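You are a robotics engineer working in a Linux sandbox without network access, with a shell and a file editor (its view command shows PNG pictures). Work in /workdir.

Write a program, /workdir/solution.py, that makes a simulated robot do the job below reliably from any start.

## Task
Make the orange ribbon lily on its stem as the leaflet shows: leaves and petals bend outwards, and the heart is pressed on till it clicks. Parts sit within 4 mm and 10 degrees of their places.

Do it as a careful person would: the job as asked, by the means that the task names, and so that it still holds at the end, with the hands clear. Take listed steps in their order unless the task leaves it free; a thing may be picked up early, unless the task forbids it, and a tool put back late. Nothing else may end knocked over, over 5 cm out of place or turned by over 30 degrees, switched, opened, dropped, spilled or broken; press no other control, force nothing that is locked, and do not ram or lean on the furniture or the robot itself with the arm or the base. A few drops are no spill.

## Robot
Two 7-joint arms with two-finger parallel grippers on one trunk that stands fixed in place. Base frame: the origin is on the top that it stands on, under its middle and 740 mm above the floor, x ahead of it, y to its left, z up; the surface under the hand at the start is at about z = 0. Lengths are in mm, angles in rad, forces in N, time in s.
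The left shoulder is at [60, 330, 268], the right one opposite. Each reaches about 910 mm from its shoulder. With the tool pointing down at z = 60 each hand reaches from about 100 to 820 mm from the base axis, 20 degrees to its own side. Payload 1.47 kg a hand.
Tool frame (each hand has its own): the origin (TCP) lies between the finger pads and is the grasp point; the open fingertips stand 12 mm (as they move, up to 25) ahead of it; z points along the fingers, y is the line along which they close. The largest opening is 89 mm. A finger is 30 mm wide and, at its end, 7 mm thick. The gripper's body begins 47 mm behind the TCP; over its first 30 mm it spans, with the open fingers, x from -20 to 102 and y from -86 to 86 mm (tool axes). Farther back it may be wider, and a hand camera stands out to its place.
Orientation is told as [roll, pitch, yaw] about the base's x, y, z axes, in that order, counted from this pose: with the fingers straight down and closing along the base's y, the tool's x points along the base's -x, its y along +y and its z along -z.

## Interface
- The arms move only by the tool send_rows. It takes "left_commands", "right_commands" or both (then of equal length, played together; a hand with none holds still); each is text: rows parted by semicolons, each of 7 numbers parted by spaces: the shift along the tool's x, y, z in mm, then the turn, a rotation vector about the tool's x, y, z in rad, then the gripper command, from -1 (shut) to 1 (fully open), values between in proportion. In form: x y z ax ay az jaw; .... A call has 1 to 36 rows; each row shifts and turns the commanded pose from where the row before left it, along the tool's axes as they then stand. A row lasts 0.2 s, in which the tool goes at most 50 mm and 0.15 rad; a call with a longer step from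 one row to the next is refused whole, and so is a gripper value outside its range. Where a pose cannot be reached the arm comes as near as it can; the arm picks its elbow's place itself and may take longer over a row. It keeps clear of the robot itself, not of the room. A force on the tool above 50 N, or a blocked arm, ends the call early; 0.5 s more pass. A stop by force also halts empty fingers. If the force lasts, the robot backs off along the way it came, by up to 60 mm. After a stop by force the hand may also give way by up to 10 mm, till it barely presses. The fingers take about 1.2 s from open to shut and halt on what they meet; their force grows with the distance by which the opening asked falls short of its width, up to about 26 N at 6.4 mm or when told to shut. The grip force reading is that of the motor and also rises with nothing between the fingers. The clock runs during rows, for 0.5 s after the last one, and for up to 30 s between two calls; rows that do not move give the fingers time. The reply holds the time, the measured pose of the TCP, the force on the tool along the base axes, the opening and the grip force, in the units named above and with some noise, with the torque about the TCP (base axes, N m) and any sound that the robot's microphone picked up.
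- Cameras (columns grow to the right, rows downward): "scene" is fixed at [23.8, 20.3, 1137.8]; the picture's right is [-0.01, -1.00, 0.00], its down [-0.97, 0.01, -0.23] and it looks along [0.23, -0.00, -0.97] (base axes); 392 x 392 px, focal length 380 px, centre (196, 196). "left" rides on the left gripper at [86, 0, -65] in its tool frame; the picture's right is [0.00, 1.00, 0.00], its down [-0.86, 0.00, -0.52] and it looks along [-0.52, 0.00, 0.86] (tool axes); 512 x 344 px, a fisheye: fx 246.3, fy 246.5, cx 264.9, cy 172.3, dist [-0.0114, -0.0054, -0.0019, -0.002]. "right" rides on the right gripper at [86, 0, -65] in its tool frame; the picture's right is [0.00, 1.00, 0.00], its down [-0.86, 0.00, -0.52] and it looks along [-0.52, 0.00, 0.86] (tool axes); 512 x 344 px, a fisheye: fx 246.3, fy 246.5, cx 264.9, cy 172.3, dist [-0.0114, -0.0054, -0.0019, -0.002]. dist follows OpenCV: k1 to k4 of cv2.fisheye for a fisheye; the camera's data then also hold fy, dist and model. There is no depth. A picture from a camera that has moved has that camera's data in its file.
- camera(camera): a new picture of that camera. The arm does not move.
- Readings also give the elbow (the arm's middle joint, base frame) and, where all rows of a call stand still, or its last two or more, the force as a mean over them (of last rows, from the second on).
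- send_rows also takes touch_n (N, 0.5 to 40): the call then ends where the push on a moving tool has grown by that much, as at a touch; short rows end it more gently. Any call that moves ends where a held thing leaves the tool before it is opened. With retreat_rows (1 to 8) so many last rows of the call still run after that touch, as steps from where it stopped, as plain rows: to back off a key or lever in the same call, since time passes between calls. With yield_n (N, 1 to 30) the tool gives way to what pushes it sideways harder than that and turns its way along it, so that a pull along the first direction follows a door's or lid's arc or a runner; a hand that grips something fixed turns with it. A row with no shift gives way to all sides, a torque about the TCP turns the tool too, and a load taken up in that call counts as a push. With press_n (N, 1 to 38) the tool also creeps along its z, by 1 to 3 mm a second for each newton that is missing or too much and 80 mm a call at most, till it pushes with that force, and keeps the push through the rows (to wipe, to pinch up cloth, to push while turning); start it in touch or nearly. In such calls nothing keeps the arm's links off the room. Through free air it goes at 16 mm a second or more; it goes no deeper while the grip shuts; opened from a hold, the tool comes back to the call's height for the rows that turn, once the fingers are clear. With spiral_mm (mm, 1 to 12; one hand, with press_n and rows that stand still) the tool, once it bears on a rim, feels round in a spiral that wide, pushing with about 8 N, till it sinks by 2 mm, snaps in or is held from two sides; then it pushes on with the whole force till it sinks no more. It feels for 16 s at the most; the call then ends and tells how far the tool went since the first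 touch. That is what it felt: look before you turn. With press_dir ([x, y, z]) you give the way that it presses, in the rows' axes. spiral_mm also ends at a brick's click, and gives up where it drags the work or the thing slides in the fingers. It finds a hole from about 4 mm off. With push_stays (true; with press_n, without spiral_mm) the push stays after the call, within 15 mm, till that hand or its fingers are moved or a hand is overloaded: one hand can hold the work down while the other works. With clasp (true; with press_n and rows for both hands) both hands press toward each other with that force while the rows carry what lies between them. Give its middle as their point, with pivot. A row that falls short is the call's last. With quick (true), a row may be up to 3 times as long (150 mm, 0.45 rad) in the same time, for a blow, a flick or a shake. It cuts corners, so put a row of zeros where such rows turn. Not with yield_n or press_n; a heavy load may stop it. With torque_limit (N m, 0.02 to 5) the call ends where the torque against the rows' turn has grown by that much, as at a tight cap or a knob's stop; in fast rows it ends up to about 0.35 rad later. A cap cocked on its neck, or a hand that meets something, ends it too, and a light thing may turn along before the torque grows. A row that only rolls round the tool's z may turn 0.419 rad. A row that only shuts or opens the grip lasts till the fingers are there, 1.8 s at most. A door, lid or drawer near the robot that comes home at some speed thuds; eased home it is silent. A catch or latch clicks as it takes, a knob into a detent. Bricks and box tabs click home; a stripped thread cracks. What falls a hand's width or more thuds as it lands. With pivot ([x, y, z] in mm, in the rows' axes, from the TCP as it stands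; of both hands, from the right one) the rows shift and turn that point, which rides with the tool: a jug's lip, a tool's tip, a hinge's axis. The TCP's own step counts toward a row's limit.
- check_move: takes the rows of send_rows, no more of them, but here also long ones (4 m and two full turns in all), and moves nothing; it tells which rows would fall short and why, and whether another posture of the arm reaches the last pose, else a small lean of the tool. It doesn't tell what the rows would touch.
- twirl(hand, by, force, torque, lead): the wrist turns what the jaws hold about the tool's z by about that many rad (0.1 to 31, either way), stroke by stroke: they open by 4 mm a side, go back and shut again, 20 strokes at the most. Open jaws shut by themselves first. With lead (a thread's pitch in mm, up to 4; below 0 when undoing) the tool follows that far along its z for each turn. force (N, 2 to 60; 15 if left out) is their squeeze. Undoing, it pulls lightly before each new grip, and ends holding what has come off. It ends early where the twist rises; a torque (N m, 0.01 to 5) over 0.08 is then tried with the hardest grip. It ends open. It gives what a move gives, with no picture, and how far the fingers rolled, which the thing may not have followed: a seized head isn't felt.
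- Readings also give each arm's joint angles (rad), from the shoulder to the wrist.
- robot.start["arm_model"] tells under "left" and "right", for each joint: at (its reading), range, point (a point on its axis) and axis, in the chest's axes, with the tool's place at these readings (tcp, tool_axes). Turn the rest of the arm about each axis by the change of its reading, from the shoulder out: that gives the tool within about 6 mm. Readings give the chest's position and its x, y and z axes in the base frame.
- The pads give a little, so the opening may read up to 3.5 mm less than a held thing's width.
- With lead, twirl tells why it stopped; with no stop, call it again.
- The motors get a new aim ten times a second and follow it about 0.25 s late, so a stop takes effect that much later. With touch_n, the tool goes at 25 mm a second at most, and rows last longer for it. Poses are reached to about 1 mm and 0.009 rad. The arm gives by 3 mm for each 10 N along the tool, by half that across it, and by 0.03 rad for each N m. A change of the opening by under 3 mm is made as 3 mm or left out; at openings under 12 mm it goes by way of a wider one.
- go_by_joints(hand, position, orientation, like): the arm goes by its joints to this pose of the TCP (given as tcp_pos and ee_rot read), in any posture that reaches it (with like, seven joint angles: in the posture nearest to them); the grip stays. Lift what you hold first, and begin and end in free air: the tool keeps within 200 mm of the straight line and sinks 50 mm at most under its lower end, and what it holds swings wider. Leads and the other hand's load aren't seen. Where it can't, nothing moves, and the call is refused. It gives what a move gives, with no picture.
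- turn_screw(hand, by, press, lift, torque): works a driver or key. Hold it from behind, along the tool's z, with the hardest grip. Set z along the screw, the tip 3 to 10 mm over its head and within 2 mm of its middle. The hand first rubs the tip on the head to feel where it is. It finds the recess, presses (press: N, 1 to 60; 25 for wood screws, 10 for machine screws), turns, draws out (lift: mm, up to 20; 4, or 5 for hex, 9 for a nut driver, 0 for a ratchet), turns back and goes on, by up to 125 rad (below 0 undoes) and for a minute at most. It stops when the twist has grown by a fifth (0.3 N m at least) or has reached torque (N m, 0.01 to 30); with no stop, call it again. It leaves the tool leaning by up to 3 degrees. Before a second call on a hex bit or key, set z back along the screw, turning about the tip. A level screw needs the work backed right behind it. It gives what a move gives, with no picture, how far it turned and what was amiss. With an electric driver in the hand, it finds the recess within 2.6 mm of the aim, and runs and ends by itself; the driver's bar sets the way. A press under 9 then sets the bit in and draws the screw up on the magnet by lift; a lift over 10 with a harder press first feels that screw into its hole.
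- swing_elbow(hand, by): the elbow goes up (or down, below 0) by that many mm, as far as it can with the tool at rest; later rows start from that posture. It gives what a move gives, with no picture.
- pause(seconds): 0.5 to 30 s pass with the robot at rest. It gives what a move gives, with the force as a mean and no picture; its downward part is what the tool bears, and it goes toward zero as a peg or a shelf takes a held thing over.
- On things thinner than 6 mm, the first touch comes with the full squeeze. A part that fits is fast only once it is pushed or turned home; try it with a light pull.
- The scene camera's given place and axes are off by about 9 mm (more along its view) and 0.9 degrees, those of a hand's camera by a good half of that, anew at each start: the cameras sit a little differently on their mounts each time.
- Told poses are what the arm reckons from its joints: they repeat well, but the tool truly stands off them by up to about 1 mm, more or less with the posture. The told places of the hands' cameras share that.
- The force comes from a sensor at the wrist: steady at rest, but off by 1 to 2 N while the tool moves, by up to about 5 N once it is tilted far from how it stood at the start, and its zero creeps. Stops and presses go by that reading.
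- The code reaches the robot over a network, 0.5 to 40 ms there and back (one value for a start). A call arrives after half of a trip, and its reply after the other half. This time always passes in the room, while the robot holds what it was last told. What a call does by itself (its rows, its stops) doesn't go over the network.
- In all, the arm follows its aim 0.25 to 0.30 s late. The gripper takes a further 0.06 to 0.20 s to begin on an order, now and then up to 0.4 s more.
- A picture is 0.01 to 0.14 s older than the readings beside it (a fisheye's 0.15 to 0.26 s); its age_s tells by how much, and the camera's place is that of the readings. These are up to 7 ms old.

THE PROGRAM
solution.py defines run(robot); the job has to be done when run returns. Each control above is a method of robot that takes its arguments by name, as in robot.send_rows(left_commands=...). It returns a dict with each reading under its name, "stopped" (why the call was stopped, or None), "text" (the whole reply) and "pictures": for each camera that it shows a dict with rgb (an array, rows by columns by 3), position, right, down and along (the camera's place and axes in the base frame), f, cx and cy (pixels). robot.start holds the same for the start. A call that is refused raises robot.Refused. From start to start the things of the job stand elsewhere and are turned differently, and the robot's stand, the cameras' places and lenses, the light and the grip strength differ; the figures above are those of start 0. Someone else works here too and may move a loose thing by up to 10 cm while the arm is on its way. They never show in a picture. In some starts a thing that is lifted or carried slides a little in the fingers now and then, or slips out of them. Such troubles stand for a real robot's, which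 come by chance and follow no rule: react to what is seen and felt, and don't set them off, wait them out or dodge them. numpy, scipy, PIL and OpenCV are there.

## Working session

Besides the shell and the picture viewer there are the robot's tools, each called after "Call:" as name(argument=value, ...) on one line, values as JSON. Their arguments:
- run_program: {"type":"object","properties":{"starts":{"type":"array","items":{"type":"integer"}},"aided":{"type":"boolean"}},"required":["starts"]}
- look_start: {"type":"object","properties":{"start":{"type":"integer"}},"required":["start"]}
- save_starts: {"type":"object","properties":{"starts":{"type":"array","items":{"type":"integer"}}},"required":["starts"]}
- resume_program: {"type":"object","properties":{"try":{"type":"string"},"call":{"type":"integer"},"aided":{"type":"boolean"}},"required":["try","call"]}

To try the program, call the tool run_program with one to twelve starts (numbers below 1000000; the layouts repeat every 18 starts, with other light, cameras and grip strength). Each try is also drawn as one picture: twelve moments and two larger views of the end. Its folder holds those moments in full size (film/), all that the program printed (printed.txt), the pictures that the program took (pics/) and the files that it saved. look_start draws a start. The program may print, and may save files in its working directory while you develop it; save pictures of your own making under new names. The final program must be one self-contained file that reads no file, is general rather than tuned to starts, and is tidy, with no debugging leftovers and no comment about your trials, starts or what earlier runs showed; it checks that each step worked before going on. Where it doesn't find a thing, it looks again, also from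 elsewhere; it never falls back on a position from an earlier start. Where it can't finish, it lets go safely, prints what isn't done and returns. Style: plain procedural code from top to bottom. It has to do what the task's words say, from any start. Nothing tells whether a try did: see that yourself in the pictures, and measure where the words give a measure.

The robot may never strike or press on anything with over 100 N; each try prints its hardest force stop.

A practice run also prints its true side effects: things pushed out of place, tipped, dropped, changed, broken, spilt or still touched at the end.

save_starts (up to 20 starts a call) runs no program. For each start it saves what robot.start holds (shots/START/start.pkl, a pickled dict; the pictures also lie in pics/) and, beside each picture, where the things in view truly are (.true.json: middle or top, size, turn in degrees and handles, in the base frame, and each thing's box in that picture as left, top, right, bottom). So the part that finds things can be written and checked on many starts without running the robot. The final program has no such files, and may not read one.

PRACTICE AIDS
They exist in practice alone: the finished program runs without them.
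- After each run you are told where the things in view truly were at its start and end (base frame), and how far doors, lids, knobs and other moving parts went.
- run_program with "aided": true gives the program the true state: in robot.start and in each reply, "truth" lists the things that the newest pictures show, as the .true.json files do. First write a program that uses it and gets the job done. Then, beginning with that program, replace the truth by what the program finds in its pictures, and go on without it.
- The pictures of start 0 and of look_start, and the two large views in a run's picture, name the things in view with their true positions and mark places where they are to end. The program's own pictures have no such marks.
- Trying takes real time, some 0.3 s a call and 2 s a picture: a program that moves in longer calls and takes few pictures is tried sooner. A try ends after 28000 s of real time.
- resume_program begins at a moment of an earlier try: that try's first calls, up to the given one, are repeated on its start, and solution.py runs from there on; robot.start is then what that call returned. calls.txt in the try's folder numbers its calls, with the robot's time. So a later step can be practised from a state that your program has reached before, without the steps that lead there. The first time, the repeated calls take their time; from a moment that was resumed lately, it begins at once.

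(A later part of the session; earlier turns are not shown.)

```bash
cd /workdir; ls; wc -l src/*.py; cat mk.sh; cat x8.py
```

```text
ba.py
ba_006_start0_left.pkl
ba_006_start0_right.pkl
ba_006_start18_left.pkl
ba_006_start18_right.pkl
ba_left.pkl
ba_right.pkl
cache
cpl.py
dev.py
dg.sh
e.py
e1.py
e2.py
e3.py
e4.py
ed.py
fing.pkl
fv_006_start0_left.pkl
fv_006_start0_right.pkl
fv_006_start18_left.pkl
fv_006_start18_right.pkl
geo.py
lg.sh
mk.sh
mont.py
o1
o2
off.py
par0.pkl
par1.pkl
par2.pkl
par3.pkl
par_pot.pkl
par_rest.pkl
par_wide.pkl
pics
runs
shots
shp.py
shp2.py
shp3.py
sim.py
sol016.py
solution.py
src
src_old
st.py
start0
sv.py
sw.py
sw2.py
sw3.py
t.py
t10.py
t11.py
t12.py
t13.py
t14.py
t15.py
t2.py
t3.py
t4.py
t5.py
t6.py
t7.py
t8.py
t9.py
truth.py
v
why.sh
x1.py
x10.py
x2.py
x3.py
x4.py
x5.py
x6.py
x7.py
x8.py
x9.py
xdev.py
xl2.py
xlib.py
    73 src/a_math.py
    67 src/b_mesh.py
   147 src/c_shapes.py
   195 src/d_vision.py
   108 src/e_arms.py
    95 src/f_room.py
   133 src/g_motion.py
   124 src/h_sight.py
   332 src/i_find.py
   331 src/j_plan.py
   224 src/k_route.py
    50 src/l_survey.py
   510 src/m_hands.py
  2389 total
cd /workdir; cat src/*.py xdev.py $1 > solution.py; python -m pyflakes solution.py 2>/dev/null | head
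LIMIT.update(fail=9,time=3800)
```

```bash
cd /workdir; cat src/m_hands.py | head -330
```

```text
# ---------------------------------------------------------------- taking parts

def force(hand):
    return reading(hand, "mean force" if f"{hand}_mean force" in STATE["reply"] else "force")


def refit(part, views, reach=0):
    """Measure a part anew, or find it within reach of where it was; tell whether the pictures show it."""
    kind, centre = part["kind"], sample_points(part).mean(0)
    standing = neighbours(centre, part)
    best = best_fit([thing_at(kind, part["T"])], views, (8, 5, 3, 2, 1.5), FREE, standing)
    if kind in RINGS:
        best = best_fit([best_ring(best, views, standing)], views, (2, 1.5), FREE, standing)
    if best["support"] < 0.8:
        rivals = [identify(views, centre, [kind], standing)]
        for pivot, spread in itertools.product((centre, apply(part["T"], TAB * Z)), np.linspace(0.05, 0.35, 20)):
            shift, rotation = STATE["chance"].normal(0, 1, (2, 3))
            rivals.append(thing_at(kind, pose(pivot + 1.5 * shift, turn(spread * rotation)) @ pose(-pivot) @ part["T"]))
        best_fit(rivals, views, (10, 7, 5, 3), FREE, standing)
        rivals = sorted(rivals, key=lambda thing: -thing["merit"])[:4]
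        best = best_fit([best, *rivals], views, (5, 3, 2, 1.5), FREE, standing)
    if best["support"] < 0.6 and reach:
        known = [thing for thing in THINGS if thing is not part]
        rivals = find_parts(views, [kind], known, np.maximum(centre - reach, (-50, -900, 0)), centre + reach)
        best = max([best, *rivals], key=lambda thing: thing["merit"])
    if DEBUG: note('   refit', part['kind'], round(best['support'], 2), np.array(gap(best['T'], part['T'])), middle_of(best)); shot('refit', views, [best], standing)
    if best["support"] > 0.6:
        part["T"] = best["T"]
    return best["support"] > 0.6


def look_round(hand, points, distance, elevations, count, handy=None):
    """Pictures of these points from several sides."""
    views = []
    set_opening(hand, FULL_OPENING)
    for _ in range(count):
        view = look_at(hand, points, distance, elevations, views, handy)
        views += [view] if view else []
    return views


def follow_racks(views, point):
    """Measure anew the racks near a point, and move the parts in their slots along."""
    for rack in [the(name) for name in racks_known() if solid_distance(point, [name]) < 50]:
        found = best_fit([dict(rack)], views, (14, 10, 7, 5, 3, 2, 1.5), FLAT, neighbours(point, rack))
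        if DEBUG: note('   rack', round(found['support'], 2), (found['T'] - rack['T'])[:3, 3])
        if found["support"] > 0.5:
            change = shifted(found["T"], (rack["T"] - found["T"])[2, 3] * Z) @ inverse(rack["T"])
            for thing in [thing for thing in THINGS if thing is rack or solid_distance(thing["T"][:3, 3], [rack["kind"]]) < -1]:
                thing["T"] = change @ thing["T"]
            mark_solids()
        STATE["stale"] |= found["support"] < 0.3


def examine(hand, part, handy):
    """Look at a loose part closely, and level the hand's frame on what the part rests on."""
    views = look_round(hand, sample_points(part), 175, (45, 60, 75), 3, handy)
    if len(views) < 2:
        return False
    follow_racks(views, middle_of(part))
    if STATE["stale"] or not refit(part, views, 130):
        STATE["stale"] = True
        return False
    part["T"], above = grounded(part)
    STATE[hand]["shift"] = STATE[hand]["shift"] - above * Z
    if DEBUG: note('   above', round(above, 2))
    return True


def still_there(hand, thing, limit):
    """Check with one more picture that a thing is within a limit of where it was."""
    check, view = dict(thing), dict(look(hand), slack=0.01)
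    standing = [near for near in neighbours(middle_of(thing), thing) if not near["home"] or thing["kind"] != "flower"]
    seen = fit([check], [view], (5, 4, 3, 2), [(1, 1, 1, 2, 2, 2)], standing)
    if DEBUG: note('   still there', thing['kind'], round(support(seen), 2), seen.sum((0, 1)), (check['T'] - thing['T'])[:3, 3])
    return seen[..., 1].sum() < 60 or support(seen) > 0.4 and gap(check["T"], thing["T"])[0] < limit


def grip(plan, part):
    """Shut the fingers on a part as planned; tell whether they hold something."""
    hand, tool = plan["hand"], part["T"] @ plan["tool"]
    if not go(hand, way_out(tool), (tool,)):
        return False
    set_opening(hand, plan["opening"])
    rest = force(hand)
    if not still_there(hand, part, 3) or not move(hand, way_out(tool, 4), step=10, touch_n=5):
        move(hand, way_out(tool))
        return False
    for back in (2.5, 1.5, 0.5, 0):
        step = np.round((way_out(tool, back) - tool_now(hand))[:3, 3])
        move(hand, shifted(aim(hand), step))
        if np.linalg.norm(force(hand) - rest) > 1.5:
            if DEBUG: note('   touched', back, force(hand) - rest)
            move(hand, shifted(aim(hand), -np.round(aim(hand)[:3, 2])))
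            break
    if DEBUG: note('   at grasp', (tool_now(hand) - tool)[:3, 3], force(hand) - rest, reading(hand, 'opening'), plan['opening'])
    STATE[hand]["opening"] = 0.0
    move(hand, still=7)
    if DEBUG: note('   gripped', force(hand) - rest, reading(hand, 'opening'), round(plan['width'], 1), reading(hand, 'gripper_force'))
    if reading(hand, "opening") < 0.5:
        set_opening(hand, plan["opening"])
        move(hand, way_out(tool))
        return False
    held = inverse(plan["tool"])
    if part["kind"] in BLADES and 1.5 < reading(hand, "opening") < 5 and apply(plan["tool"], fingertip(0) * Z)[2] < 20:
        # The jaws have turned the flat foot square to themselves.
        foot, face = apply(held, TAB * Z), held[:3, 0] * np.sign(held[1, 0])
        held = pose(foot * (1, 0, 1), turn(unit(np.cross(face, Y)) * np.arccos(face[1]))) @ pose(-foot) @ held
    STATE[hand]["load"] = part, held
    return True


def let_go(hand):
    """Open the fingers a little and draw them back."""
    opening = parted(STATE[hand]["load"][0]["kind"], reading(hand, "opening"))
    STATE[hand]["load"] = None
    set_opening(hand, opening)
    if DEBUG: note('   released', force(hand) - STATE.get('rest', 0), reading(hand, 'opening'))
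    move(hand, way_out(aim(hand), 12), way_out(aim(hand)), step=12)


def pick_up(part):
    """Look at a loose part and lift it; return the plan that was followed, or None."""
    plan = plan_pick(part, HANDS)
    hand = plan["hand"] if plan else HANDS[int(middle_of(part)[1] < 0)]
    park(other(hand))
    if not examine(hand, part, part["T"] @ plan["tool"] if plan else None):
        return None
    for seat in seats_for(part["kind"]):
        if in_seat(part, seat):
            part.update(home=True, seat=seat)
            return None
    plan = plan_pick(part, [hand])
    if DEBUG: note('   plan', plan and (plan['hand'], 'seat' in plan, round(plan['cost'], 1), round(plan['width'], 1), (part['T'] @ plan['tool'])[:3, 2]))
    if not plan:
        if middle_of(part)[2] < 35:
            slide_clear(hand, part)
        return None
    way_up = part["T"][:3, 2] if in_slot(part) else Z
    if not grip(plan, part):
        return None
    move(hand, shifted(aim(hand), 35 * way_up), step=10)
    return plan if STATE[hand]["load"] else None


def slide_clear(hand, part):
    """Slide a part that is too hemmed in for the fingers into the open, under the shut fingertips."""
    points, others = apply(part["T"], part["shape"]["points"]), neighbours(middle_of(part), part)
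    centre = sample_points(part).mean(0)
    near = points[np.linalg.norm((points - centre)[:, :2], axis=1) < 9 + RINGS.get(part["kind"], [0])[0] / 2]
    ways = np.array([apply(spin(Z, angle), X) for angle in range(0, 360, 15)])
    shifts = ways[:, None] * np.array([4, 10, 20, 40])[:, None]
    moved = points[::4] + shifts[:, :, None]
    obstacles = cKDTree(np.vstack([points_of(others, centre), [(0, 0, -1000)]]))
    room = np.minimum(obstacles.query(moved)[0], solid_distance(moved, set(SOLIDS) - {"table", "flower"})).min(2)
    top = np.r_[centre[:2], near[:, 2].max()]
    tools = np.array([pose(top, turn(Z * yaw) @ turn(Y * lean) @ turn(X * tilt) @ DOWN) @ pose(-fingertip(0) * Z)
                      for yaw in np.radians(range(0, 360, 30)) for lean in (-0.3, 0, 0.3) for tilt in (-0.3, 0, 0.3)])
    for way in ways[np.argsort(-np.minimum(room, 40).sum(1))[:5]]:
        cost = lean_cost(tools) * 8 + whims(part, len(tools))
        for shift in (-6 * Z, 20 * way - 6 * Z, 40 * way - 6 * Z, 40 * Z):
            cost += cramp(clearance(lifted(tools, shift), 0, others))
        options = [dict(tool=tools[k], cost=cost[k]) for k in np.argsort(cost) if cost[k] < np.inf]
        plan = handiest(options, [hand], dict(T=pose()))
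        if plan and go(hand, shifted(plan["tool"], 40 * Z), (plan["tool"],)):
            set_opening(hand, 0)
            move(hand, shifted(plan["tool"], 2 * Z), step=15)
            down = (-Z @ plan["tool"][:3, :3]).tolist()
            move(hand, still=4, press_n=3, press_dir=down)
            if DEBUG: note('   sliding', way, tool_now(hand)[:3, 3] - plan['tool'][:3, 3], force(hand))
            move(hand, shifted(tool_now(hand), 40 * way), step=4, press_n=3, press_dir=down)
            move(hand, shifted(tool_now(hand), 40 * Z), step=15)
            part["T"] = shifted(part["T"], 40 * way)
            return


def lay_down(hand):
    """Put the held part down on a free spot of the top, if there is a way to one."""
    part, grip = STATE[hand]["load"]
    spots = level_grid(0, 20).reshape(-1, 3)
    spots = spots[box_distance(spots * (1, side(hand), 1), (140, -100, -1), (560, 560, 1)) < 0]
    room = np.minimum(solid_distance(spots + Z, set(SOLIDS) - {"table"}),
                      cKDTree([middle_of(thing) for thing in THINGS if thing is not part]).query(spots)[0] - 35)
    options = []
    for k in np.argsort(STATE["chance"].random(len(spots)) * 10 - np.minimum(room, 90))[:12]:
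        for yaw, lean in itertools.product(range(0, 360, 45), (-30, 0, 30)):
            tool = spin(Z, yaw) @ spin(Y, lean) @ pose(R=DOWN)
            points = apply(tool @ grip, part["shape"]["points"])
            height = 2 - min(points[:, 2].min(), apply(tool, gripper_points(30))[:, 2].min())
            tool = shifted(tool, spots[k] - points.mean(0) * (1, 1, 0) + height * Z)
            options.append(dict(tool=tool, cost=(points[:, 2].mean() + height) / 5 - min(room[k], 90) / 20))
    cramps = cramp(clearance(column(options, "tool"), 40, in_the_way(hand)))
    options = sorted((dict(option, cost=option["cost"] + cost) for option, cost in zip(options, cramps)), key=cost_of)
    for _ in range(8):
        plan = handiest(options, [hand], dict(T=pose()))
        options = [option for option in options if plan and gap(option["tool"], plan["tool"])[0] > 40]
        if plan and go(hand, shifted(plan["tool"], 40 * Z), (plan["tool"],)):
            move(hand, plan["tool"], step=10, touch_n=4)
            if DEBUG: note('   laid down', middle_of(part))
            STATE[hand]["load"] = None
            set_opening(hand, max(reading(hand, "opening") + 12, 25))
            move(hand, way_out(aim(hand), 60), step=15)
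            return


def hand_over(hand):
    """Let the other hand look at the held part and take it so that it can be put in; tell whether it did."""
    part, taker = STATE[hand]["load"][0], other(hand)
    if not any(go(hand, T) for T in plan_meeting(hand)[:3]) or not STATE[hand]["load"]:
        return False
    views = look_round(taker, sample_points(part), 175, (0, 20, 40, 60), 3)
    if len(views) < 2 or not refit(part, views):
        return False
    STATE[hand]["load"] = part, inverse(tool_now(hand)) @ part["T"]
    plan = handiest(placings(part, pickings(part, GRASPS[part["kind"]], hand)), [taker], part)
    if DEBUG: note('   take over', reading(hand, 'opening'), plan and (round(plan['cost'], 1), round(plan['width'], 1), (part['T'] @ plan['tool'])[:3, 2]))
    if not plan or not grip(plan, part):
        return False
    let_go(hand)
    return True


# ---------------------------------------------------------------- putting parts in

# Where to feel for a hole, one after the other: x and y in mm, and the turn in degrees.
FEELS = ((0, 0, 0), (0.7, 0, 0), (-0.7, 0, 0), (0, 0.7, 0), (0, -0.7, 0),
         (0.8, 0.8, 2), (-0.8, -0.8, 2), (0.8, -0.8, -2), (-0.8, 0.8, -2))


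def move_flower(change):
    for thing in THINGS:
        if thing["home"]:
            thing["T"] = change @ thing["T"]
    mark_solids()


def follow_flower(hand):
    """Find the flower again after it has been moved."""
    pot = find_pot(look_round(hand, np.array([the("pot")["T"][:3, 3] + 50 * Z]), 330, (55, 70), 4))
    if DEBUG: note('   follow', pot and (round(pot['support'], 2), (pot['T'] - the('pot')['T'])[:3, 3], gap(pot['T'], the('pot')['T'])[1]))
    if pot:
        move_flower(pot["T"] @ inverse(the("pot")["T"]))
    STATE["stale"] = not pot


def measure(part, seat, views, reaches, give):
    """Measure a part and its seat in the same pictures; tell for each how well they show it."""
    base = seat["base"]
    found = [dict(part), dict(base, focus=seat["local"][:3, 3] + seat["depth"] * Z)]
    standing = neighbours(place_of(seat)[:3, 3], part, base)
    seen = fit(found, views, reaches, [give, (0.2, 0.2, 1, 2, 2, 2) if base["kind"] == "pot" else (1, 1, 2, 2, 2, 2)], standing)
    if DEBUG: note('   measure', round(support(seen[0]), 2), round(support(seen[1]), 2), seen[..., 1].ravel().round(), 'part', (found[0]['T'] - part['T'])[:3, 3], round(gap(found[0]['T'], part['T'])[1], 1), 'seat', (found[1]['T'] @ seat['local'] - place_of(seat))[:3, 3], round(gap(found[1]['T'], base['T'])[1], 1)); shot('measure', views, found, standing, part['T'][:3, 3])
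    if support(seen[1]) > 0.42:
        change = found[1]["T"] @ inverse(base["T"])
        move_flower(change if base["kind"] == "pot" else pose((found[1]["T"] - base["T"])[:3, 3]))
        base["T"] = found[1]["T"]
    if support(seen[0]) > 0.45:
        part["T"] = found[0]["T"]
    return support(seen[0]), support(seen[1])


def watch(hand, seat):
    """Let both cameras measure how the held part stands to its seat; tell whether that worked."""
    part = STATE[hand]["load"][0]
    points = np.array([part["T"][:3, 3], apply(part["T"], 12 * Z), place_of(seat)[:3, 3] + seat["depth"] * Z])
    views = [dict(view, slack=1.0) for view in look_round(other(hand), points, 200, (20, 35, 50, 65), 2)] + [look(hand)]
    part_shown, seat_shown = measure(part, seat, views, (10, 7, 5, 3, 2, 1.5, 1.5), (15, 15, 15, 5, 5, 5))
    if part_shown < 0.62 and refit(part, views):
        part_shown, seat_shown = measure(part, seat, views, (3, 2, 1.5), (15, 15, 15, 5, 5, 5))
    STATE[hand]["load"] = part, inverse(tool_now(hand)) @ part["T"]
    return part_shown > 0.55 and seat_shown > 0.42 and len(views) > 2


def has_room(hand, seat):
    """Tell whether the held part, as it now sits in the fingers, can go straight into its seat; the other arm makes way."""
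    part, grip = STATE[hand]["load"]
    tool = place_of(seat) @ inverse(grip)
    distance, angle = gap(part["T"], shifted(place_of(seat), seat["hover"]))
    options = [option for option in placings(part, [grasp_now(hand)]) if gap(place_of(option["seat"]), place_of(seat))[1] < 1]
    if DEBUG and not (options and distance < 20 and angle < 20): note('   no room with this grip', len(options), distance, angle)
    if not options or distance > 20 or angle > 20 or not reachable(hand, tool):
        return False
    balls, radii = arm_balls(hand, joints_now(hand)[None])
    swept = balls + np.array([(0, 0, 0), (tool - aim(hand))[:3, 3], (way_out(tool) - aim(hand))[:3, 3]])[:, None]
    return ball_gaps(swept, radii, *arm_balls(other(hand), joints_now(other(hand))[None])).min() > 20 or park(other(hand))


def trim(hand, point, goal, upright):
    """Bring a point of the tool frame right over a goal. The arm steps by whole millimetres, so tilts do the rest."""
    tilts = np.radians(list(itertools.product((0, -0.5, 0.5), repeat=3)))
    for _ in range(6):
        tool = tool_now(hand)
        error = goal - apply(tool, point)
        if np.linalg.norm(error[:2]) < 0.22:
            break
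        rest = error - np.cross(tilts, tool[:3, :3] @ point)
        steps = np.round(rest)
        askew = np.degrees(np.linalg.norm(tilts + turn_vector(tool[:3, :3] @ upright.T), axis=1))
        k = np.argmin(np.linalg.norm((rest - steps)[:, :2], axis=1) + 0.04 * askew ** 2 + 0.02 * np.count_nonzero(tilts, 1))
        move(hand, pose(aim(hand)[:3, 3] + steps[k] * (1, 1, 0), turn(tilts[k]) @ aim(hand)[:3, :3]))


def insert(hand, seat):
    """Lower the held part into its seat by feel; tell whether it went all the way."""
    part, grip = STATE[hand]["load"]
    if not move(hand, shifted(place_of(seat) @ inverse(grip), (seat["depth"] + 3) * Z), step=10):
        return False
    rest = force(hand)
    floor, deep_enough = (1, seat["short"] + 1) if seat["short"] else (-2.5, 2.2)
    for x, y, yaw in FEELS:
        goal = place_of(seat) @ pose((x, y, (part["T"] - place_of(seat))[2, 3])) @ spin(Z, yaw)
        if yaw:
            move(hand, goal @ inverse(grip))
        trim(hand, grip[:3, 3], goal[:3, 3], (goal @ inverse(grip))[:3, :3])
        if DEBUG: trace = []
        for _ in range(60):
            height, push = (part["T"] - place_of(seat))[2, 3], force(hand) - rest
            if DEBUG: trace.append(np.r_[apply(inverse(place_of(seat)), part['T'][:3, 3]), push @ place_of(seat)[:3, :3]])
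            if push[2] > 2.5 or height < floor or not STATE[hand]["load"]:
                break
            aside = np.linalg.norm(push[:2]) > 1.5
            move(hand, shifted(aim(hand), np.round(unit(push * (1, 1, 0))) if aside else -Z))
        if DEBUG: note('   feel', x, y, yaw, len(trace), '|'.join(' '.join(f'{v:.1f}' for v in t) for k, t in enumerate(trace) if k == 0 or np.abs(t[3:]).max() > 0.7 or k == len(trace) - 1))
        if height < deep_enough or not STATE[hand]["load"]:
            break
        move(hand, shifted(aim(hand), 2 * Z))
    if seat["short"] and push[2] > 1:
        move(hand, shifted(aim(hand), 2 * Z))
```

```bash
cd /workdir; cat src/m_hands.py | tail -n +331
```

```text
    if DEBUG: note('   before release', (part['T'] - place_of(seat))[:3, 3], force(hand) - rest, reading(hand, 'opening')); STATE['rest'] = rest
    return height < deep_enough and bool(STATE[hand]["load"])


def sits(part, seat, hand):
    """Check with both cameras that a part that has been let go sits in its seat."""
    views = [dict(look(which), slack=1.0) for which in (other(hand), hand)]
    for enough in (0.6, 0.45):
        part["T"] = place_of(seat).copy()
        shown = measure(part, seat, views, (6, 4, 3, 2, 1.5), (4, 4, 4, 1, 1, 2))[0]
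        if DEBUG: note('   sits', shown > enough, apply(inverse(place_of(seat)), part['T'][:3, 3]), np.degrees(turn_vector(place_of(seat)[:3, :3].T @ part['T'][:3, :3])))
        if shown > enough and in_seat(part, seat):
            return True
        if enough > 0.5:
            park(hand)
            views = look_round(other(hand), sample_points(part), 200, (20, 35, 50, 65), 3)
    return False


def put_in(hand, seat):
    """Carry the held part over its seat, put it in and let go; tell whether it came to letting go."""
    part, grip = STATE[hand]["load"]
    tool = place_of(seat) @ inverse(grip)
    hover = shifted(tool, seat["hover"])
    if not go(hand, shifted(hover, 60 * Z), (hover, tool)) or not STATE[hand]["load"]:
        return False
    if not (still_there(hand, whole_flower(), 6) and move(hand, hover, step=20, touch_n=5) and STATE[hand]["load"]
            and watch(hand, seat) and has_room(hand, seat) and insert(hand, seat)):
        move(hand, shifted(aim(hand), (hover[2, 3] + 60 - aim(hand)[2, 3]) * Z), step=10, touch_n=6)
        follow_flower(other(hand))
        return False
    let_go(hand)
    part.update(home=sits(part, seat, hand), seat=seat)
    return True


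def press_home(heart):
    """Press the heart on with the shut fingertips; tell whether it clicked."""
    top = the("small ring")["T"][:3, 3] + (RING_HEIGHT + 2 + BALL_MIDDLE + BALL_RADIUS) * Z
    tools = np.array([pose(top + fingertip(0) * Z) @ spin(Z, yaw) @ pose(R=DOWN) for yaw in range(0, 360, 15)])
    cost = cramp(clearance(lifted(tools, -4 * Z), 0, neighbours(top, heart))) + whims(heart, len(tools))
    plan = handiest([dict(tool=tools[k], cost=cost[k]) for k in np.argsort(cost)], HANDS, dict(T=pose()))
    if not plan:
        return False
    hand, tool = plan["hand"], plan["tool"]
    park(other(hand))
    if not go(hand, shifted(tool, 60 * Z), (tool,)):
        return False
    set_opening(hand, 0)
    clicked = False
    if still_there(hand, whole_flower(), 4) and move(hand, shifted(tool, 5 * Z), step=10, touch_n=5):
        rest = force(hand)
        for _ in range(35):
            move(hand, shifted(aim(hand), np.round((tool - tool_now(hand))[:3, 3]) * (1, 1, 0) - Z))
            clicked = "snap" in STATE["reply"]["text"] or "click" in STATE["reply"]["text"]
            if DEBUG: note('   press', (tool_now(hand) - tool)[:3, 3], force(hand) - rest, clicked)
            if clicked or (force(hand) - rest)[2] > 35 or (tool_now(hand) - tool)[2, 3] < -7:
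                break
    move(hand, shifted(tool, 60 * Z), step=10)
    if not clicked:
        heart["failures"] += 1
        follow_flower(hand)
    return clicked


def install(part):
    """One attempt to get a part from where it is into a seat."""
    plan = pick_up(part)
    if not plan:
        return
    hand = plan["hand"]
    ready = "seat" in plan and abs(reading(hand, "opening") - plan["width"]) < 4
    for _ in range(5):
        if not STATE[hand]["load"] or STATE["stale"]:
            break
        placing = handiest(placings(part, [grasp_now(hand)]), [hand]) if ready else None
        if DEBUG: note('   holding', hand, reading(hand, 'opening'), placing and round(placing['cost'], 1))
        if placing:
            park(other(hand))
            if put_in(hand, placing["seat"]):
                return
            part["failures"] += 1
        else:
            passed = hand_over(hand)
            hand, ready = other(hand) if passed else hand, True
            part["failures"] += not passed


# ---------------------------------------------------------------- the job

def missing(things):
    kinds = list(PARTS)
    for thing in things:
        if thing["kind"] in kinds:
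            kinds.remove(thing["kind"])
    return kinds


def take_stock():
    """Look the whole top over again, and find the loose parts anew."""
    if DEBUG: note('STOCK')
    for hand in HANDS:
        set_opening(hand, FULL_OPENING)
    views = survey(320, 1)
    pot = find_pot(views)
    if pot:
        move_flower(pot["T"] @ inverse(the("pot")["T"]))
    THINGS[:] = [thing for thing in THINGS if thing["home"]] + find_racks(views)
    mark_solids()
    for part in find_parts(views, missing(THINGS), THINGS, (0, -850, 0), (800, 850, 230)):
        THINGS.append(dict(part, T=grounded(part)[0]))
    STATE["stale"] = False


def inspect():
    """Look at the flower from all round; parts that have left their seats count as loose again."""
    parts = [thing for thing in THINGS if thing["home"] and thing["kind"] != "pot"]
    views = []
    for hand in HANDS:
        park(other(hand))
        views += look_round(hand, np.array([middle_of(part) for part in parts]), 250, (15, 35, 55), 3)
    flower = whole_flower()
    views = [dict(view, slack=1.0) for view in views]
    if support(fit([flower], views, (5, 3, 2, 1.5), [(0.2, 0.2, 2, 3, 3, 1)])) < 0.45:
        STATE["stale"] = True
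        return
    move_flower(flower["T"] @ inverse(the("pot")["T"]))
    for part in parts:
        found = dict(part)
        seen = fit([found], [dict(view, slack=0.1) for view in views], (4, 3, 2, 1.5), [(4, 4, 4, 1, 1, 2)],
                   neighbours(middle_of(part), part))
        if DEBUG: note('   inspect', part['kind'], round(support(seen), 2), seen[..., 1].sum().round(), np.array(gap(found['T'], part['seat']['base']['T'] @ part['seat']['local'])))
        if part["kind"] not in RINGS and seen[..., 1].sum() > 60:
            part["home"] = support(seen) > 0.4 and in_seat(found, part["seat"])
    if DEBUG: shot('inspect', views, parts, [the('pot')])
    STATE["checked"] = all(part["home"] for part in parts)


def still_to_do():
    steps = missing([thing for thing in THINGS if thing["home"]])
    return steps + ["press the heart home"] * (not STATE["clicked"]) + ["check the flower"] * (not STATE["checked"])


def work():
    """Do the next step again and again, till all is done or nothing has come of many attempts."""
    fewest, attempts = len(still_to_do()), 0
    while still_to_do() and attempts < 14:
        to_do = still_to_do()
        if DEBUG: progress(to_do)
        loose = [thing for thing in THINGS if thing["kind"] == to_do[0] and not thing["home"]]
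        holders = [hand for hand in HANDS if STATE[hand]["load"]]
        if holders:
            park(other(holders[0]))
            lay_down(holders[0])
        elif STATE["stale"] or to_do[0] in PARTS and not loose:
            take_stock()
        elif loose:
            part = min(loose, key=lambda thing: thing["failures"] + 0.5 * in_slot(thing))
            if DEBUG: note('PART', part['kind'], middle_of(part), 'slot' if in_slot(part) else '', part['failures'])
            install(part)
            part["failures"] += 1
        elif not STATE["clicked"]:
            STATE["clicked"] = press_home(the("heart"))
        else:
            inspect()
        attempts = 0 if len(still_to_do()) < fewest else attempts + 1
        fewest = min(fewest, len(still_to_do()))


def run(robot):
    begin(robot)
    build_shapes()
    build_grasps()
    if get_bearings():
        work()
    for hand in HANDS:
        if STATE[hand]["load"]:
            lay_down(hand)
        park(hand)
    print("Not done: " + ", ".join(still_to_do()) if still_to_do() else "The lily is finished.")
```

```bash
cd /workdir; cat src/i_find.py src/l_survey.py
```

```text
# ---------------------------------------------------------------- finding things

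THINGS = []
FREE = (20, 20, 20, 10, 10, 10)
FLAT = (0.03, 0.03, 10, 10, 10, 2)


def agreement(views, masks, points, within=520):
    """For each point, the share of the views that show it in which it lies on their mask."""
    hits, shown = np.zeros(points.shape[:-1]), np.zeros(points.shape[:-1])
    for view, mask in zip(views, masks):
        index = pixel_index(view, points)
        clear = view["open"][index] & (np.linalg.norm(points - view["camera"][:3, 3], axis=-1) < within)
        hits += clear * mask[index]
        shown += clear
    return hits / np.maximum(shown, 2)


def level_grid(height, step):
    return np.dstack(np.broadcast_arrays(np.arange(-40, 900, step)[:, None], np.arange(-900, 900, step), float(height)))


def best_views(views, point, count):
    """The nearest views that show the point freely."""
    around = point + 12 * np.vstack([np.eye(3), -np.eye(3)])
    showing = [view for view in views if view["open"][pixel_index(view, around)].all()]
    return sorted(showing, key=lambda view: np.linalg.norm(view["camera"][:3, 3] - point))[:count]


def channels(view):
    return cv2.GaussianBlur(view["rgb"], (0, 0), 1).transpose(2, 0, 1)


def best_fit(candidates, views, reaches, give, standing=()):
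    """Fit each candidate, and return the one whose edges are found best."""
    for thing in candidates:
        seen = fit([thing], [dict(view) for view in views], reaches, [give], standing)
        thing["support"], thing["merit"] = support(seen), 1.5 * seen[..., 0].sum() - 0.5 * seen[..., 1].sum()
    return max(candidates, key=lambda thing: thing["merit"])


def find_pot(views):
    """The pot, found by its soil and its rim, and turned so that its sockets and the parts on it lie on their paints."""
    grid = level_grid(42, 4)
    soil = agreement(views, [(g > r - 4) & (b < 0.8 * g) & (g < 150) for r, g, b in map(channels, views)], grid)
    clay = agreement(views, [view["paint"][..., CLAY] > 0.5 for view in views], grid)
    radius = 4 * np.hypot(*np.mgrid[-16:17, -16:17])
    disc, rim = radius < 54, abs(radius - 59.5) < 2.5
    filled = cv2.filter2D(soil, -1, disc / disc.sum()) + cv2.filter2D(clay - soil, -1, rim / rim.sum())
    centre = grid.reshape(-1, 3)[filled.argmax()]
    views = best_views(views, centre + 20 * Z, 6)
    if len(views) < 2:
        return None
    pot = best_fit([thing_at("pot", pose(centre * (1, 1, 0)))], views, (8, 5, 3), (0.03, 0.03, 0.03, 10, 10, 2))
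    sockets = np.array([(x, y, 0) for x in (-2.5, 0, 2.5) for y in (-5, 0, 5)])
    groups = [(np.vstack([sockets + p for p in ((20, 0, 52), (-20, 0, 52), (0, 8, 84), (0, -8, 84))]), GREEN)]
    seated = [dict(thing, T=inverse(the("pot")["T"]) @ thing["T"]) for thing in THINGS if thing["home"] and thing["kind"] != "pot"]
    groups += [(sample_points(thing), thing["shape"]["colour"]) for thing in seated]
    turned = np.array([pot["T"] @ spin(Z, yaw) for yaw in range(360)])
    score = sum(agreement(views, [view["paint"][..., paint] for view in views], np.array([apply(T, points) for T in turned])).mean(1)
                for points, paint in groups)
    yaw = np.argmax(score + 0.15 * turned[:, :3, 0] @ the("pot")["T"][:3, 0] if seated else score)
    seated = [dict(thing, T=turned[yaw] @ thing["T"]) for thing in seated]
    pot = best_fit([thing_at("pot", turned[yaw] @ spin(Z, more)) for more in (-8, 0, 8)], views, (3, 2, 2, 1.5), FLAT, seated)
    return pot if pot["support"] > 0.4 else None


def find_racks(views):
    step = 3
    grid = level_grid(RACK_HEIGHT, step)
    masks = [(np.abs(r - b) < 0.17 * g) & (g > 70) & (g < 190) for r, g, b in map(channels, views)]
    wood = agreement(views, [wooden(view) for view in views], grid)
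    grey = agreement(views, masks, grid) - 2 * wood
    offsets = np.dstack(np.meshgrid(*[np.arange(-195, 196, step)] * 2, 0, indexing="ij")).reshape(131, 131, 3)
    scores, yaws = [], np.arange(-45, 45, 3)
    for yaw in yaws:
        beyond = (np.abs(apply(spin(Z, -yaw), offsets)[..., :2]) - RACK_HALF).max(2)
        top, border = beyond < 0, (beyond > 8) & (beyond < 25)
        scores.append(cv2.filter2D(grey, -1, top / top.sum()) + cv2.filter2D(wood, -1, border / border.sum()))
    scores, racks = np.array(scores), []
    while len(racks) < 2 and scores.max() > 1.1:
        k, row, column = np.unravel_index(scores.argmax(), scores.shape)
        centre = grid[row, column] * (1, 1, 0)
        scores[:, np.linalg.norm(grid - centre, axis=2) < 220] = 0
        near = best_views(views, centre, 7)
        T = best_fit([thing_at("wide rack", pose(centre) @ spin(Z, yaws[k]))], near, (8, 5, 3, 2), FLAT)["T"]
        candidates = [thing_at(kind, T @ spin(Z, yaw)) for kind in RACK_SLOTS for yaw in (0, 180)]
        racks.append(best_fit(candidates, near, (2, 1.5), FLAT))
    return racks


def wooden(view):
    r, g, b = channels(view)
    return (r > 120) & (b < 0.8 * r) & (b > 0.45 * r) & (g > 0.76 * r) & (g < 0.94 * r)


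def find_furniture(views, spots):
    """Mark as solids the leaflet, which is the plane with the most spots on it, and the wall right behind it."""
    grid = level_grid(0, 10)
    wood = agreement(views, [wooden(view) for view in views], grid, 700) > 0.5
    back = grid[wood.sum(1) > 15][-1, 0, 0] + 5
    spots = spots[box_distance(spots, (300, -500, 25), (back, 500, 330)) < 0]
    trios = spots[np.random.default_rng(0).integers(len(spots), size=(200, 3))]
    normals = unit(np.cross(trios[:, 1] - trios[:, 0], trios[:, 2] - trios[:, 0]))
    on = (np.abs(np.sum((spots - trios[:, :1]) * normals[:, None], 2)) < 3) & normals.any(1)[:, None]
    printed = spots[on[on.sum(1).argmax()]]
    normal = np.linalg.svd(printed - printed.mean(0), full_matrices=False)[2][2]
    board = frame(printed.mean(0), normal * np.sign(normal[2]), Z)
    printed = apply(inverse(board), printed)
    across = np.arange(-400, 401, 2)
    foot = apply(board, across[:, None] * Y + X * (12 - board[2, 3]) / board[2, 0])
    runs = ndimage.label(agreement(views, [~wooden(view) for view in views], foot, 700) > 0.8)[0]
    width = np.r_[across[(runs == runs[len(runs) // 2]) & (runs > 0)], np.percentile(printed[:, 1], (1, 99))]
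    top = np.percentile(printed[:, 0], 99) + 35
    SOLIDS["leaflet"] = board, (-300, width.min() - 3, -250), (top, width.max() + 3, 3), 0
    SOLIDS["wall"] = pose(), (min(back, apply(board, top * X)[0] + 40), -2000, -100), (2000, 2000, 2000), 0


def find_clutter(spots):
    """Mark as solids the heaps of spots above the top that belong to nothing known."""
    spots = spots[(spots[:, 2] > 18) & (spots[:, 2] < 300) & (spots[:, 0] > -40)]
    spots = spots[solid_distance(spots, [*FIXED, "wall", "leaflet"]) > 30]
    spots = spots[cKDTree([middle_of(thing)[:2] for thing in THINGS]).query(spots[:, :2])[0] > 100]
    spots = spots[cKDTree(spots).query_ball_point(spots, 40, return_length=True) > 3]
    while len(spots):
        heap = np.linalg.norm((spots - spots[0])[:, :2], axis=1) < 120
        SOLIDS[f"clutter {len(spots)}"] = pose(), spots[heap].min(0) * (1, 1, 0) - 55, spots[heap].max(0) + (55, 55, 35), 0
        spots = spots[~heap]


def telling_pixels(view, things):
    """The pixels that neither the gripper nor one of these known things accounts for."""
    triangles = [apply(thing["T"], thing["shape"]["V"])[thing["shape"]["F"]] for thing in things]
    for k, thing in enumerate(things):
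        if thing["kind"] in RACK_SLOTS:
            normal = thing["shape"]["normal"] @ thing["T"][:3, :3].T
            facing = np.sum(normal * (view["camera"][:3, 3] - triangles[k][:, 0]), 1) > 0
            triangles[k] = split(triangles[k][facing & (np.abs(normal[:, 2]) < 0.5)], 5)
    return view["open"] & ~silhouette(view, np.concatenate([np.zeros((0, 3, 3)), *triangles]), 1)


def split(triangles, rounds):
    """Cut long triangles in two again and again, so that they follow the fisheye's bent lines."""
    for _ in range(rounds):
        longest = np.linalg.norm(triangles - np.roll(triangles, -1, 1), axis=2).argmax(1)
        a, b, c = (triangles[np.arange(len(triangles)), (longest + k) % 3] for k in range(3))
        triangles = np.concatenate([np.stack([a, (a + b) / 2, c], 1), np.stack([(a + b) / 2, b, c], 1)])
    return triangles


def painted_cells(views, masks, low, high, size=3):
    """The middles of the cells of space within a box that lie on the masks of at least two views."""
    cells = [np.zeros(0, int)]
    for view, mask in zip(views, masks):
        ways = rays(view, np.argwhere(mask)[:, ::-1]).astype(np.float32)
        eye = view["camera"][:3, 3]
        depths = np.arange(max(60, box_distance(eye, low, high)), 520, size, dtype=np.float32)
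        points = (eye + ways * depths[:, None, None]).reshape(-1, 3)
        inside = np.round(points[np.all((points > low) & (points < high), 1)] / size).astype(int) + 500
        cells.append(np.unique(np.ravel_multi_index(inside.T, (1000,) * 3)))
    cells, counts = np.unique(np.concatenate(cells), return_counts=True)
    return (np.column_stack(np.unravel_index(cells[counts > 1], (1000,) * 3)) - 500.0) * size


def coverage(shape, views, maps, centres, turns):
    """For many poses of a mesh, the area in pixels that has its paint in the pictures, less the area that hasn't."""
    spots = shape["patches"]
    points = centres[:, None] + (spots["points"] - spots["points"].mean(0)) @ turns.transpose(0, 2, 1)
    normals = spots["normal"] @ turns.transpose(0, 2, 1)
    total = 0
    for view, image in zip(views, maps):
        sight = centres.mean(0) - view["camera"][:3, 3]
        area = (np.abs(normals @ unit(sight)) + 0.2 * np.linalg.norm(spots["normal"], axis=1)) * (view["focal"][0] / np.linalg.norm(sight)) ** 2
        total = total + np.sum(area * image[(*pixel_index(view, points), spots["paint"])], 1)
    return total


def guesses(kind, views, centre, maps, stray):
    """Distinct poses of a part that cover its paint in the pictures well, with their coverage. Its middle is sought at a
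    point, or as far round it as it may stray."""
    shape, generator = SHAPES[kind], np.random.default_rng(0)
    turns = Rotation.random((1500 if kind in BLADES else 300) * (1 + stray), random_state=0).as_matrix()
    centres = centre + generator.normal(0, stray / 2, (len(turns), 3))
    score = coverage(shape, views, maps[0], centres, turns)
    chosen = []
    for k in np.argsort(-score)[:200 + 20 * stray]:
        if len(chosen) < 14 + stray and all(differ(kind, turns[k], turns[j]) > 30 for j in chosen):
            chosen.append(k)
    turns, centres, rows = turns[chosen], centres[chosen], np.arange(len(chosen))
    for level, spread in ((0, 5), (0, 4), (0, 3), (1, 2), (1, 1.5), (1, 1), (1, 0.7)):
        nudges = generator.normal(0, spread, (len(chosen), 30, 6)) * (np.arange(30) > 0)[:, None]
        centres = centres[:, None] + nudges[..., :3]
        turns = turn(0.035 * nudges[..., 3:].reshape(-1, 3)).reshape(-1, 30, 3, 3) @ turns[:, None]
        score = coverage(shape, views, maps[level], centres.reshape(-1, 3), turns.reshape(-1, 3, 3)).reshape(-1, 30)
        best = score.argmax(1)
        centres, turns, score = centres[rows, best], turns[rows, best], score[rows, best]
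    chosen = []
    for k in np.argsort(-score):
        if len(chosen) < 4 + stray / 5 and all(differ(kind, turns[k], turns[j]) > 25 for j in chosen):
            chosen.append(k)
    pivot = shape["patches"]["points"].mean(0)
    return [(score[k], thing_at(kind, pose(centres[k], turns[k]) @ pose(-pivot))) for k in chosen]


def differ(kind, A, B):
    """The angle in degrees between two turns of a part; for round parts only their axes count."""
    cosine = (np.trace(A.T @ B) - 1) / 2 if kind in BLADES else A[:, 2] @ B[:, 2]
    return np.degrees(np.arccos(np.clip(cosine, -1, 1)))


def mark_solids():
    """Enter the racks and the room of the flower among the solids."""
    for thing in THINGS:
        if thing["kind"] in RACK_SLOTS:
            half = np.array([*RACK_HALF, RACK_HEIGHT])
            SOLIDS[thing["kind"]] = shifted(thing["T"], -thing["T"][2, 3] * Z), -half, half, 0
        if thing["kind"] == "pot":
            SOLIDS["flower"] = thing["T"], (0, 0, 0), (0, 0, 200), 70


def whole_flower():
    """The pot and the parts on it as one thing."""
    pot = the("pot")["T"]
    pieces = [placed(inverse(pot) @ thing["T"], [thing["shape"][name] for name in ("V", "F", "paint")])
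              for thing in THINGS if thing["home"]]
    return dict(kind="flower", shape=mesh(pieces), T=pot)


def neighbours(point, *but, things=THINGS):
    return [thing for thing in things if np.linalg.norm(middle_of(thing) - point) < 260
            and not any(thing is skipped for skipped in but)]


def best_ring(ring, views, standing):
    """A ring looks much the same both ways up and at any turn, so try them all."""
    kind, flip = ring["kind"], pose(RING_HEIGHT * Z) @ spin(X, 180)
    level = pose(middle_of(ring) - RING_HEIGHT / 2 * Z)
    rings = [thing_at(kind, T @ way) for T in (ring["T"], level) for way in (pose(), flip)]
    best_fit(rings, views, (4, 3, 2), FREE, standing)
    rings = [thing_at(kind, ring["T"] @ spin(Z, 90 / RINGS[kind][1] * k)) for ring in rings for k in range(4)]
    return best_fit(rings, views[:4], (2.5, 2, 1.5), FREE, standing)


def end_to_end(blade):
    """A blade turned so that its tip and its root change places."""
    root, tip = blade_point(blade["kind"], np.array([0.0, 0.95]), 0.0)
    chord = frame((root + tip) / 2, tip - root, Y)
    return thing_at(blade["kind"], blade["T"] @ chord @ spin(Y, 180) @ inverse(chord))


def identify(views, centre, kinds, standing, stray=0):
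    """The part of one of these kinds that best explains what the pictures show near a point."""
    maps = [[], []]
    for view in views:
        image = (2 * view["paint"][..., :3] ** (1, 1, 2) - 1) * telling_pixels(view, standing)[..., None]
        scale = view["focal"][0] / np.linalg.norm(centre - view["camera"][:3, 3])
        for level, blur in zip(maps, (2.5, 0.8)):
            level.append(cv2.GaussianBlur(image + 0.4 * (blur > 1), (0, 0), blur * scale))
    ranked = sorted((guess for kind in kinds for guess in guesses(kind, views, centre, maps, stray)), key=lambda g: -g[0])
    candidates = [thing for score, thing in ranked[:6 + stray] if score > min(0.6 * ranked[0][0], ranked[0][0] - 150)]
    best = best_fit(candidates, views, (5, 3, 2, 2), FREE, standing)
    if best["kind"] in RINGS:
        best = best_ring(best, views, standing)
    if best["kind"] in BLADES:
        best = best_fit([best, end_to_end(best)], views, (4, 3, 2), FREE, standing)
    return best_fit([best], views, (2, 1.5), FREE, standing)


def find_parts(views, wanted, known, low, high):
    """Those parts on the list that the views show within a box, besides the known things. The likeliest doubtful ones
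    make up for those that are not shown clearly."""
    found, doubtful, wanted = [], [], list(wanted)
    telling = [telling_pixels(view, known) for view in views]
    for paint in (RED, GREEN):
        if not any(SHAPES[kind]["colour"] == paint for kind in wanted):
            continue
        painted = [cv2.dilate(view["paint"][..., paint], np.ones((2, 2))) > 0.45 for view in views]
        sure = [(view["paint"][..., paint] > 0.55) & tells for view, tells in zip(views, telling)]
        points = painted_cells(views, sure, low, high)
        points = points[agreement(views, painted, points) > 0.6]
        points = points[solid_distance(points, [name for name in SOLIDS if name not in ("table", "unknown", "flower", *RACK_SLOTS)]) > np.clip(points[:, 2] / 2, 3, 20)]
        for _ in range(len(wanted) + 12):
            kinds = [kind for kind in dict.fromkeys(wanted) if SHAPES[kind]["colour"] == paint]
            fresh = agreement(views, [mask & tells for mask, tells in zip(painted, telling)], points)
            score = fresh - 1.5 * (1 - agreement(views, painted, points))
            points, score = points[score > 0.1], score[score > 0.1]
            if not kinds or len(points) < 6:
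                break
            links = cKDTree(points).sparse_distance_matrix(cKDTree(points), 6.5, output_type="coo_matrix")
            peak = np.bincount(links.row, score[links.col] ** 3).argmax()
            groups = connected_components(links, directed=False)[1]
            heap = (groups == groups[peak]) & (np.linalg.norm(points - points[peak], axis=1) < 50)
            centre = np.average(points[heap], 0, score[heap] ** 4)
            near = best_views(views, centre, 8)
            part = len(near) > 1 and identify(near, centre, kinds, neighbours(centre, things=known + found))
            if DEBUG: note('   heap', paint, heap.sum(), score[peak].round(2), centre, part and (part['kind'], round(part['support'], 2), round(part['merit']), middle_of(part)))
            if part and part["support"] > 0.6:
                found.append(part)
                wanted.remove(part["kind"])
                telling = [tells & telling_pixels(view, [part]) for view, tells in zip(views, telling)]
                heap &= np.linalg.norm(points - points[peak], axis=1) < 5
            elif part and part["support"] > 0.42 and part["merit"] > 70:
                doubtful.append(part)
            points = points[~heap]
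    for part in sorted(doubtful, key=lambda thing: -thing["merit"]):
        if part["kind"] in wanted and all(np.linalg.norm(middle_of(part) - middle_of(thing)) > 25 for thing in known + found):
            found.append(part)
            wanted.remove(part["kind"])
    return found


def in_slot(part):
    """Does the part stand in a rack?"""
    return part["T"][2, 2] > 0.97 and part["T"][2, 3] < 8 and solid_distance(part["T"][:3, 3], racks_known()) < -1


def racks_known():
    return [name for name in SOLIDS if name in RACK_SLOTS]


def grounded(part):
    """A part's pose set down on what it rests on, and by how much it was seen too high."""
    T = part["T"]
    if part["kind"] == "heart":
        T = frame(T[:3, 3], T[:3, 2], Z if T[2, 2] < 0.9 else X)
    points = apply(T, part["shape"]["V"])
    over_rack = solid_distance(points * (1, 1, 0), racks_known()) < -2
    above = T[2, 3] - 4 if in_slot(part) else np.min(points[:, 2] - RACK_HEIGHT * over_rack) - 0.3 * (part["kind"] in BLADES)
    above = above if abs(above) < 3 else 0.0
    return shifted(T, -above * Z), above


# ---------------------------------------------------------------- looking the table over

# Where each hand looks from: x, y towards its own side, its turn, and how steeply the camera looks down.
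LOOKOUTS = ((420, 70, 0, 55), (400, 60, 170, 70), (250, 120, -10, 85), (330, 250, -90, 60), (430, 220, 45, 60),
            (400, 330, 0, 75), (400, 360, 175, 75), (330, 430, 90, 70), (370, 600, 0, 80), (330, 600, -90, 65),
            (290, 620, 170, 75), (180, 640, 90, 80))


def survey(height, stray):
    """Pictures of the whole top from both hands; with stray, from other spots than before."""
    views = []
    for hand in HANDS:
        park(other(hand))
        for x, y, yaw, steepness in LOOKOUTS + stray * STATE["chance"].uniform(-1, 1, (len(LOOKOUTS), 4)) * (60, 50, 30, 8):
            R = turn(Z * np.radians(yaw * side(hand))) @ turn(Y * np.radians(steepness - 59)) @ DOWN
            if go(hand, pose((x, y * side(hand), height), R)):
                views.append(look(hand))
    return views


def get_bearings():
    """Calibrate the cameras and find the pot, the racks, the furniture and the parts; tell whether the pot was found."""
    views = survey(290, 0)
    spots = calibrate(views)
    for hand in HANDS:
        find_fingers(hand, [view for view in views if view["hand"] == hand])
    for last_look in (False, False, True):
        pot, racks = find_pot(views), find_racks(views)
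        if last_look or pot and len(racks) == len(RACK_SLOTS):
            break
        views = survey(320, 1)
    if not pot:
        return False
    THINGS.extend([pot, *racks])
    level = np.mean([thing["T"][2, 3] for thing in THINGS]) * Z
    for hand in HANDS:
        STATE[hand]["shift"] = STATE[hand]["shift"] - level
    for thing in THINGS:
        thing["T"] = shifted(thing["T"], -level)
    for view in views:
        settle(view)
    find_furniture(views, spots - level)
    mark_solids()
    for part in find_parts(views, PARTS, THINGS, (0, -850, 0), (800, 850, 70)):
        THINGS.append(dict(part, T=grounded(part)[0]))
    find_clutter(spots - level)
    del SOLIDS["unknown"]
    return True
```

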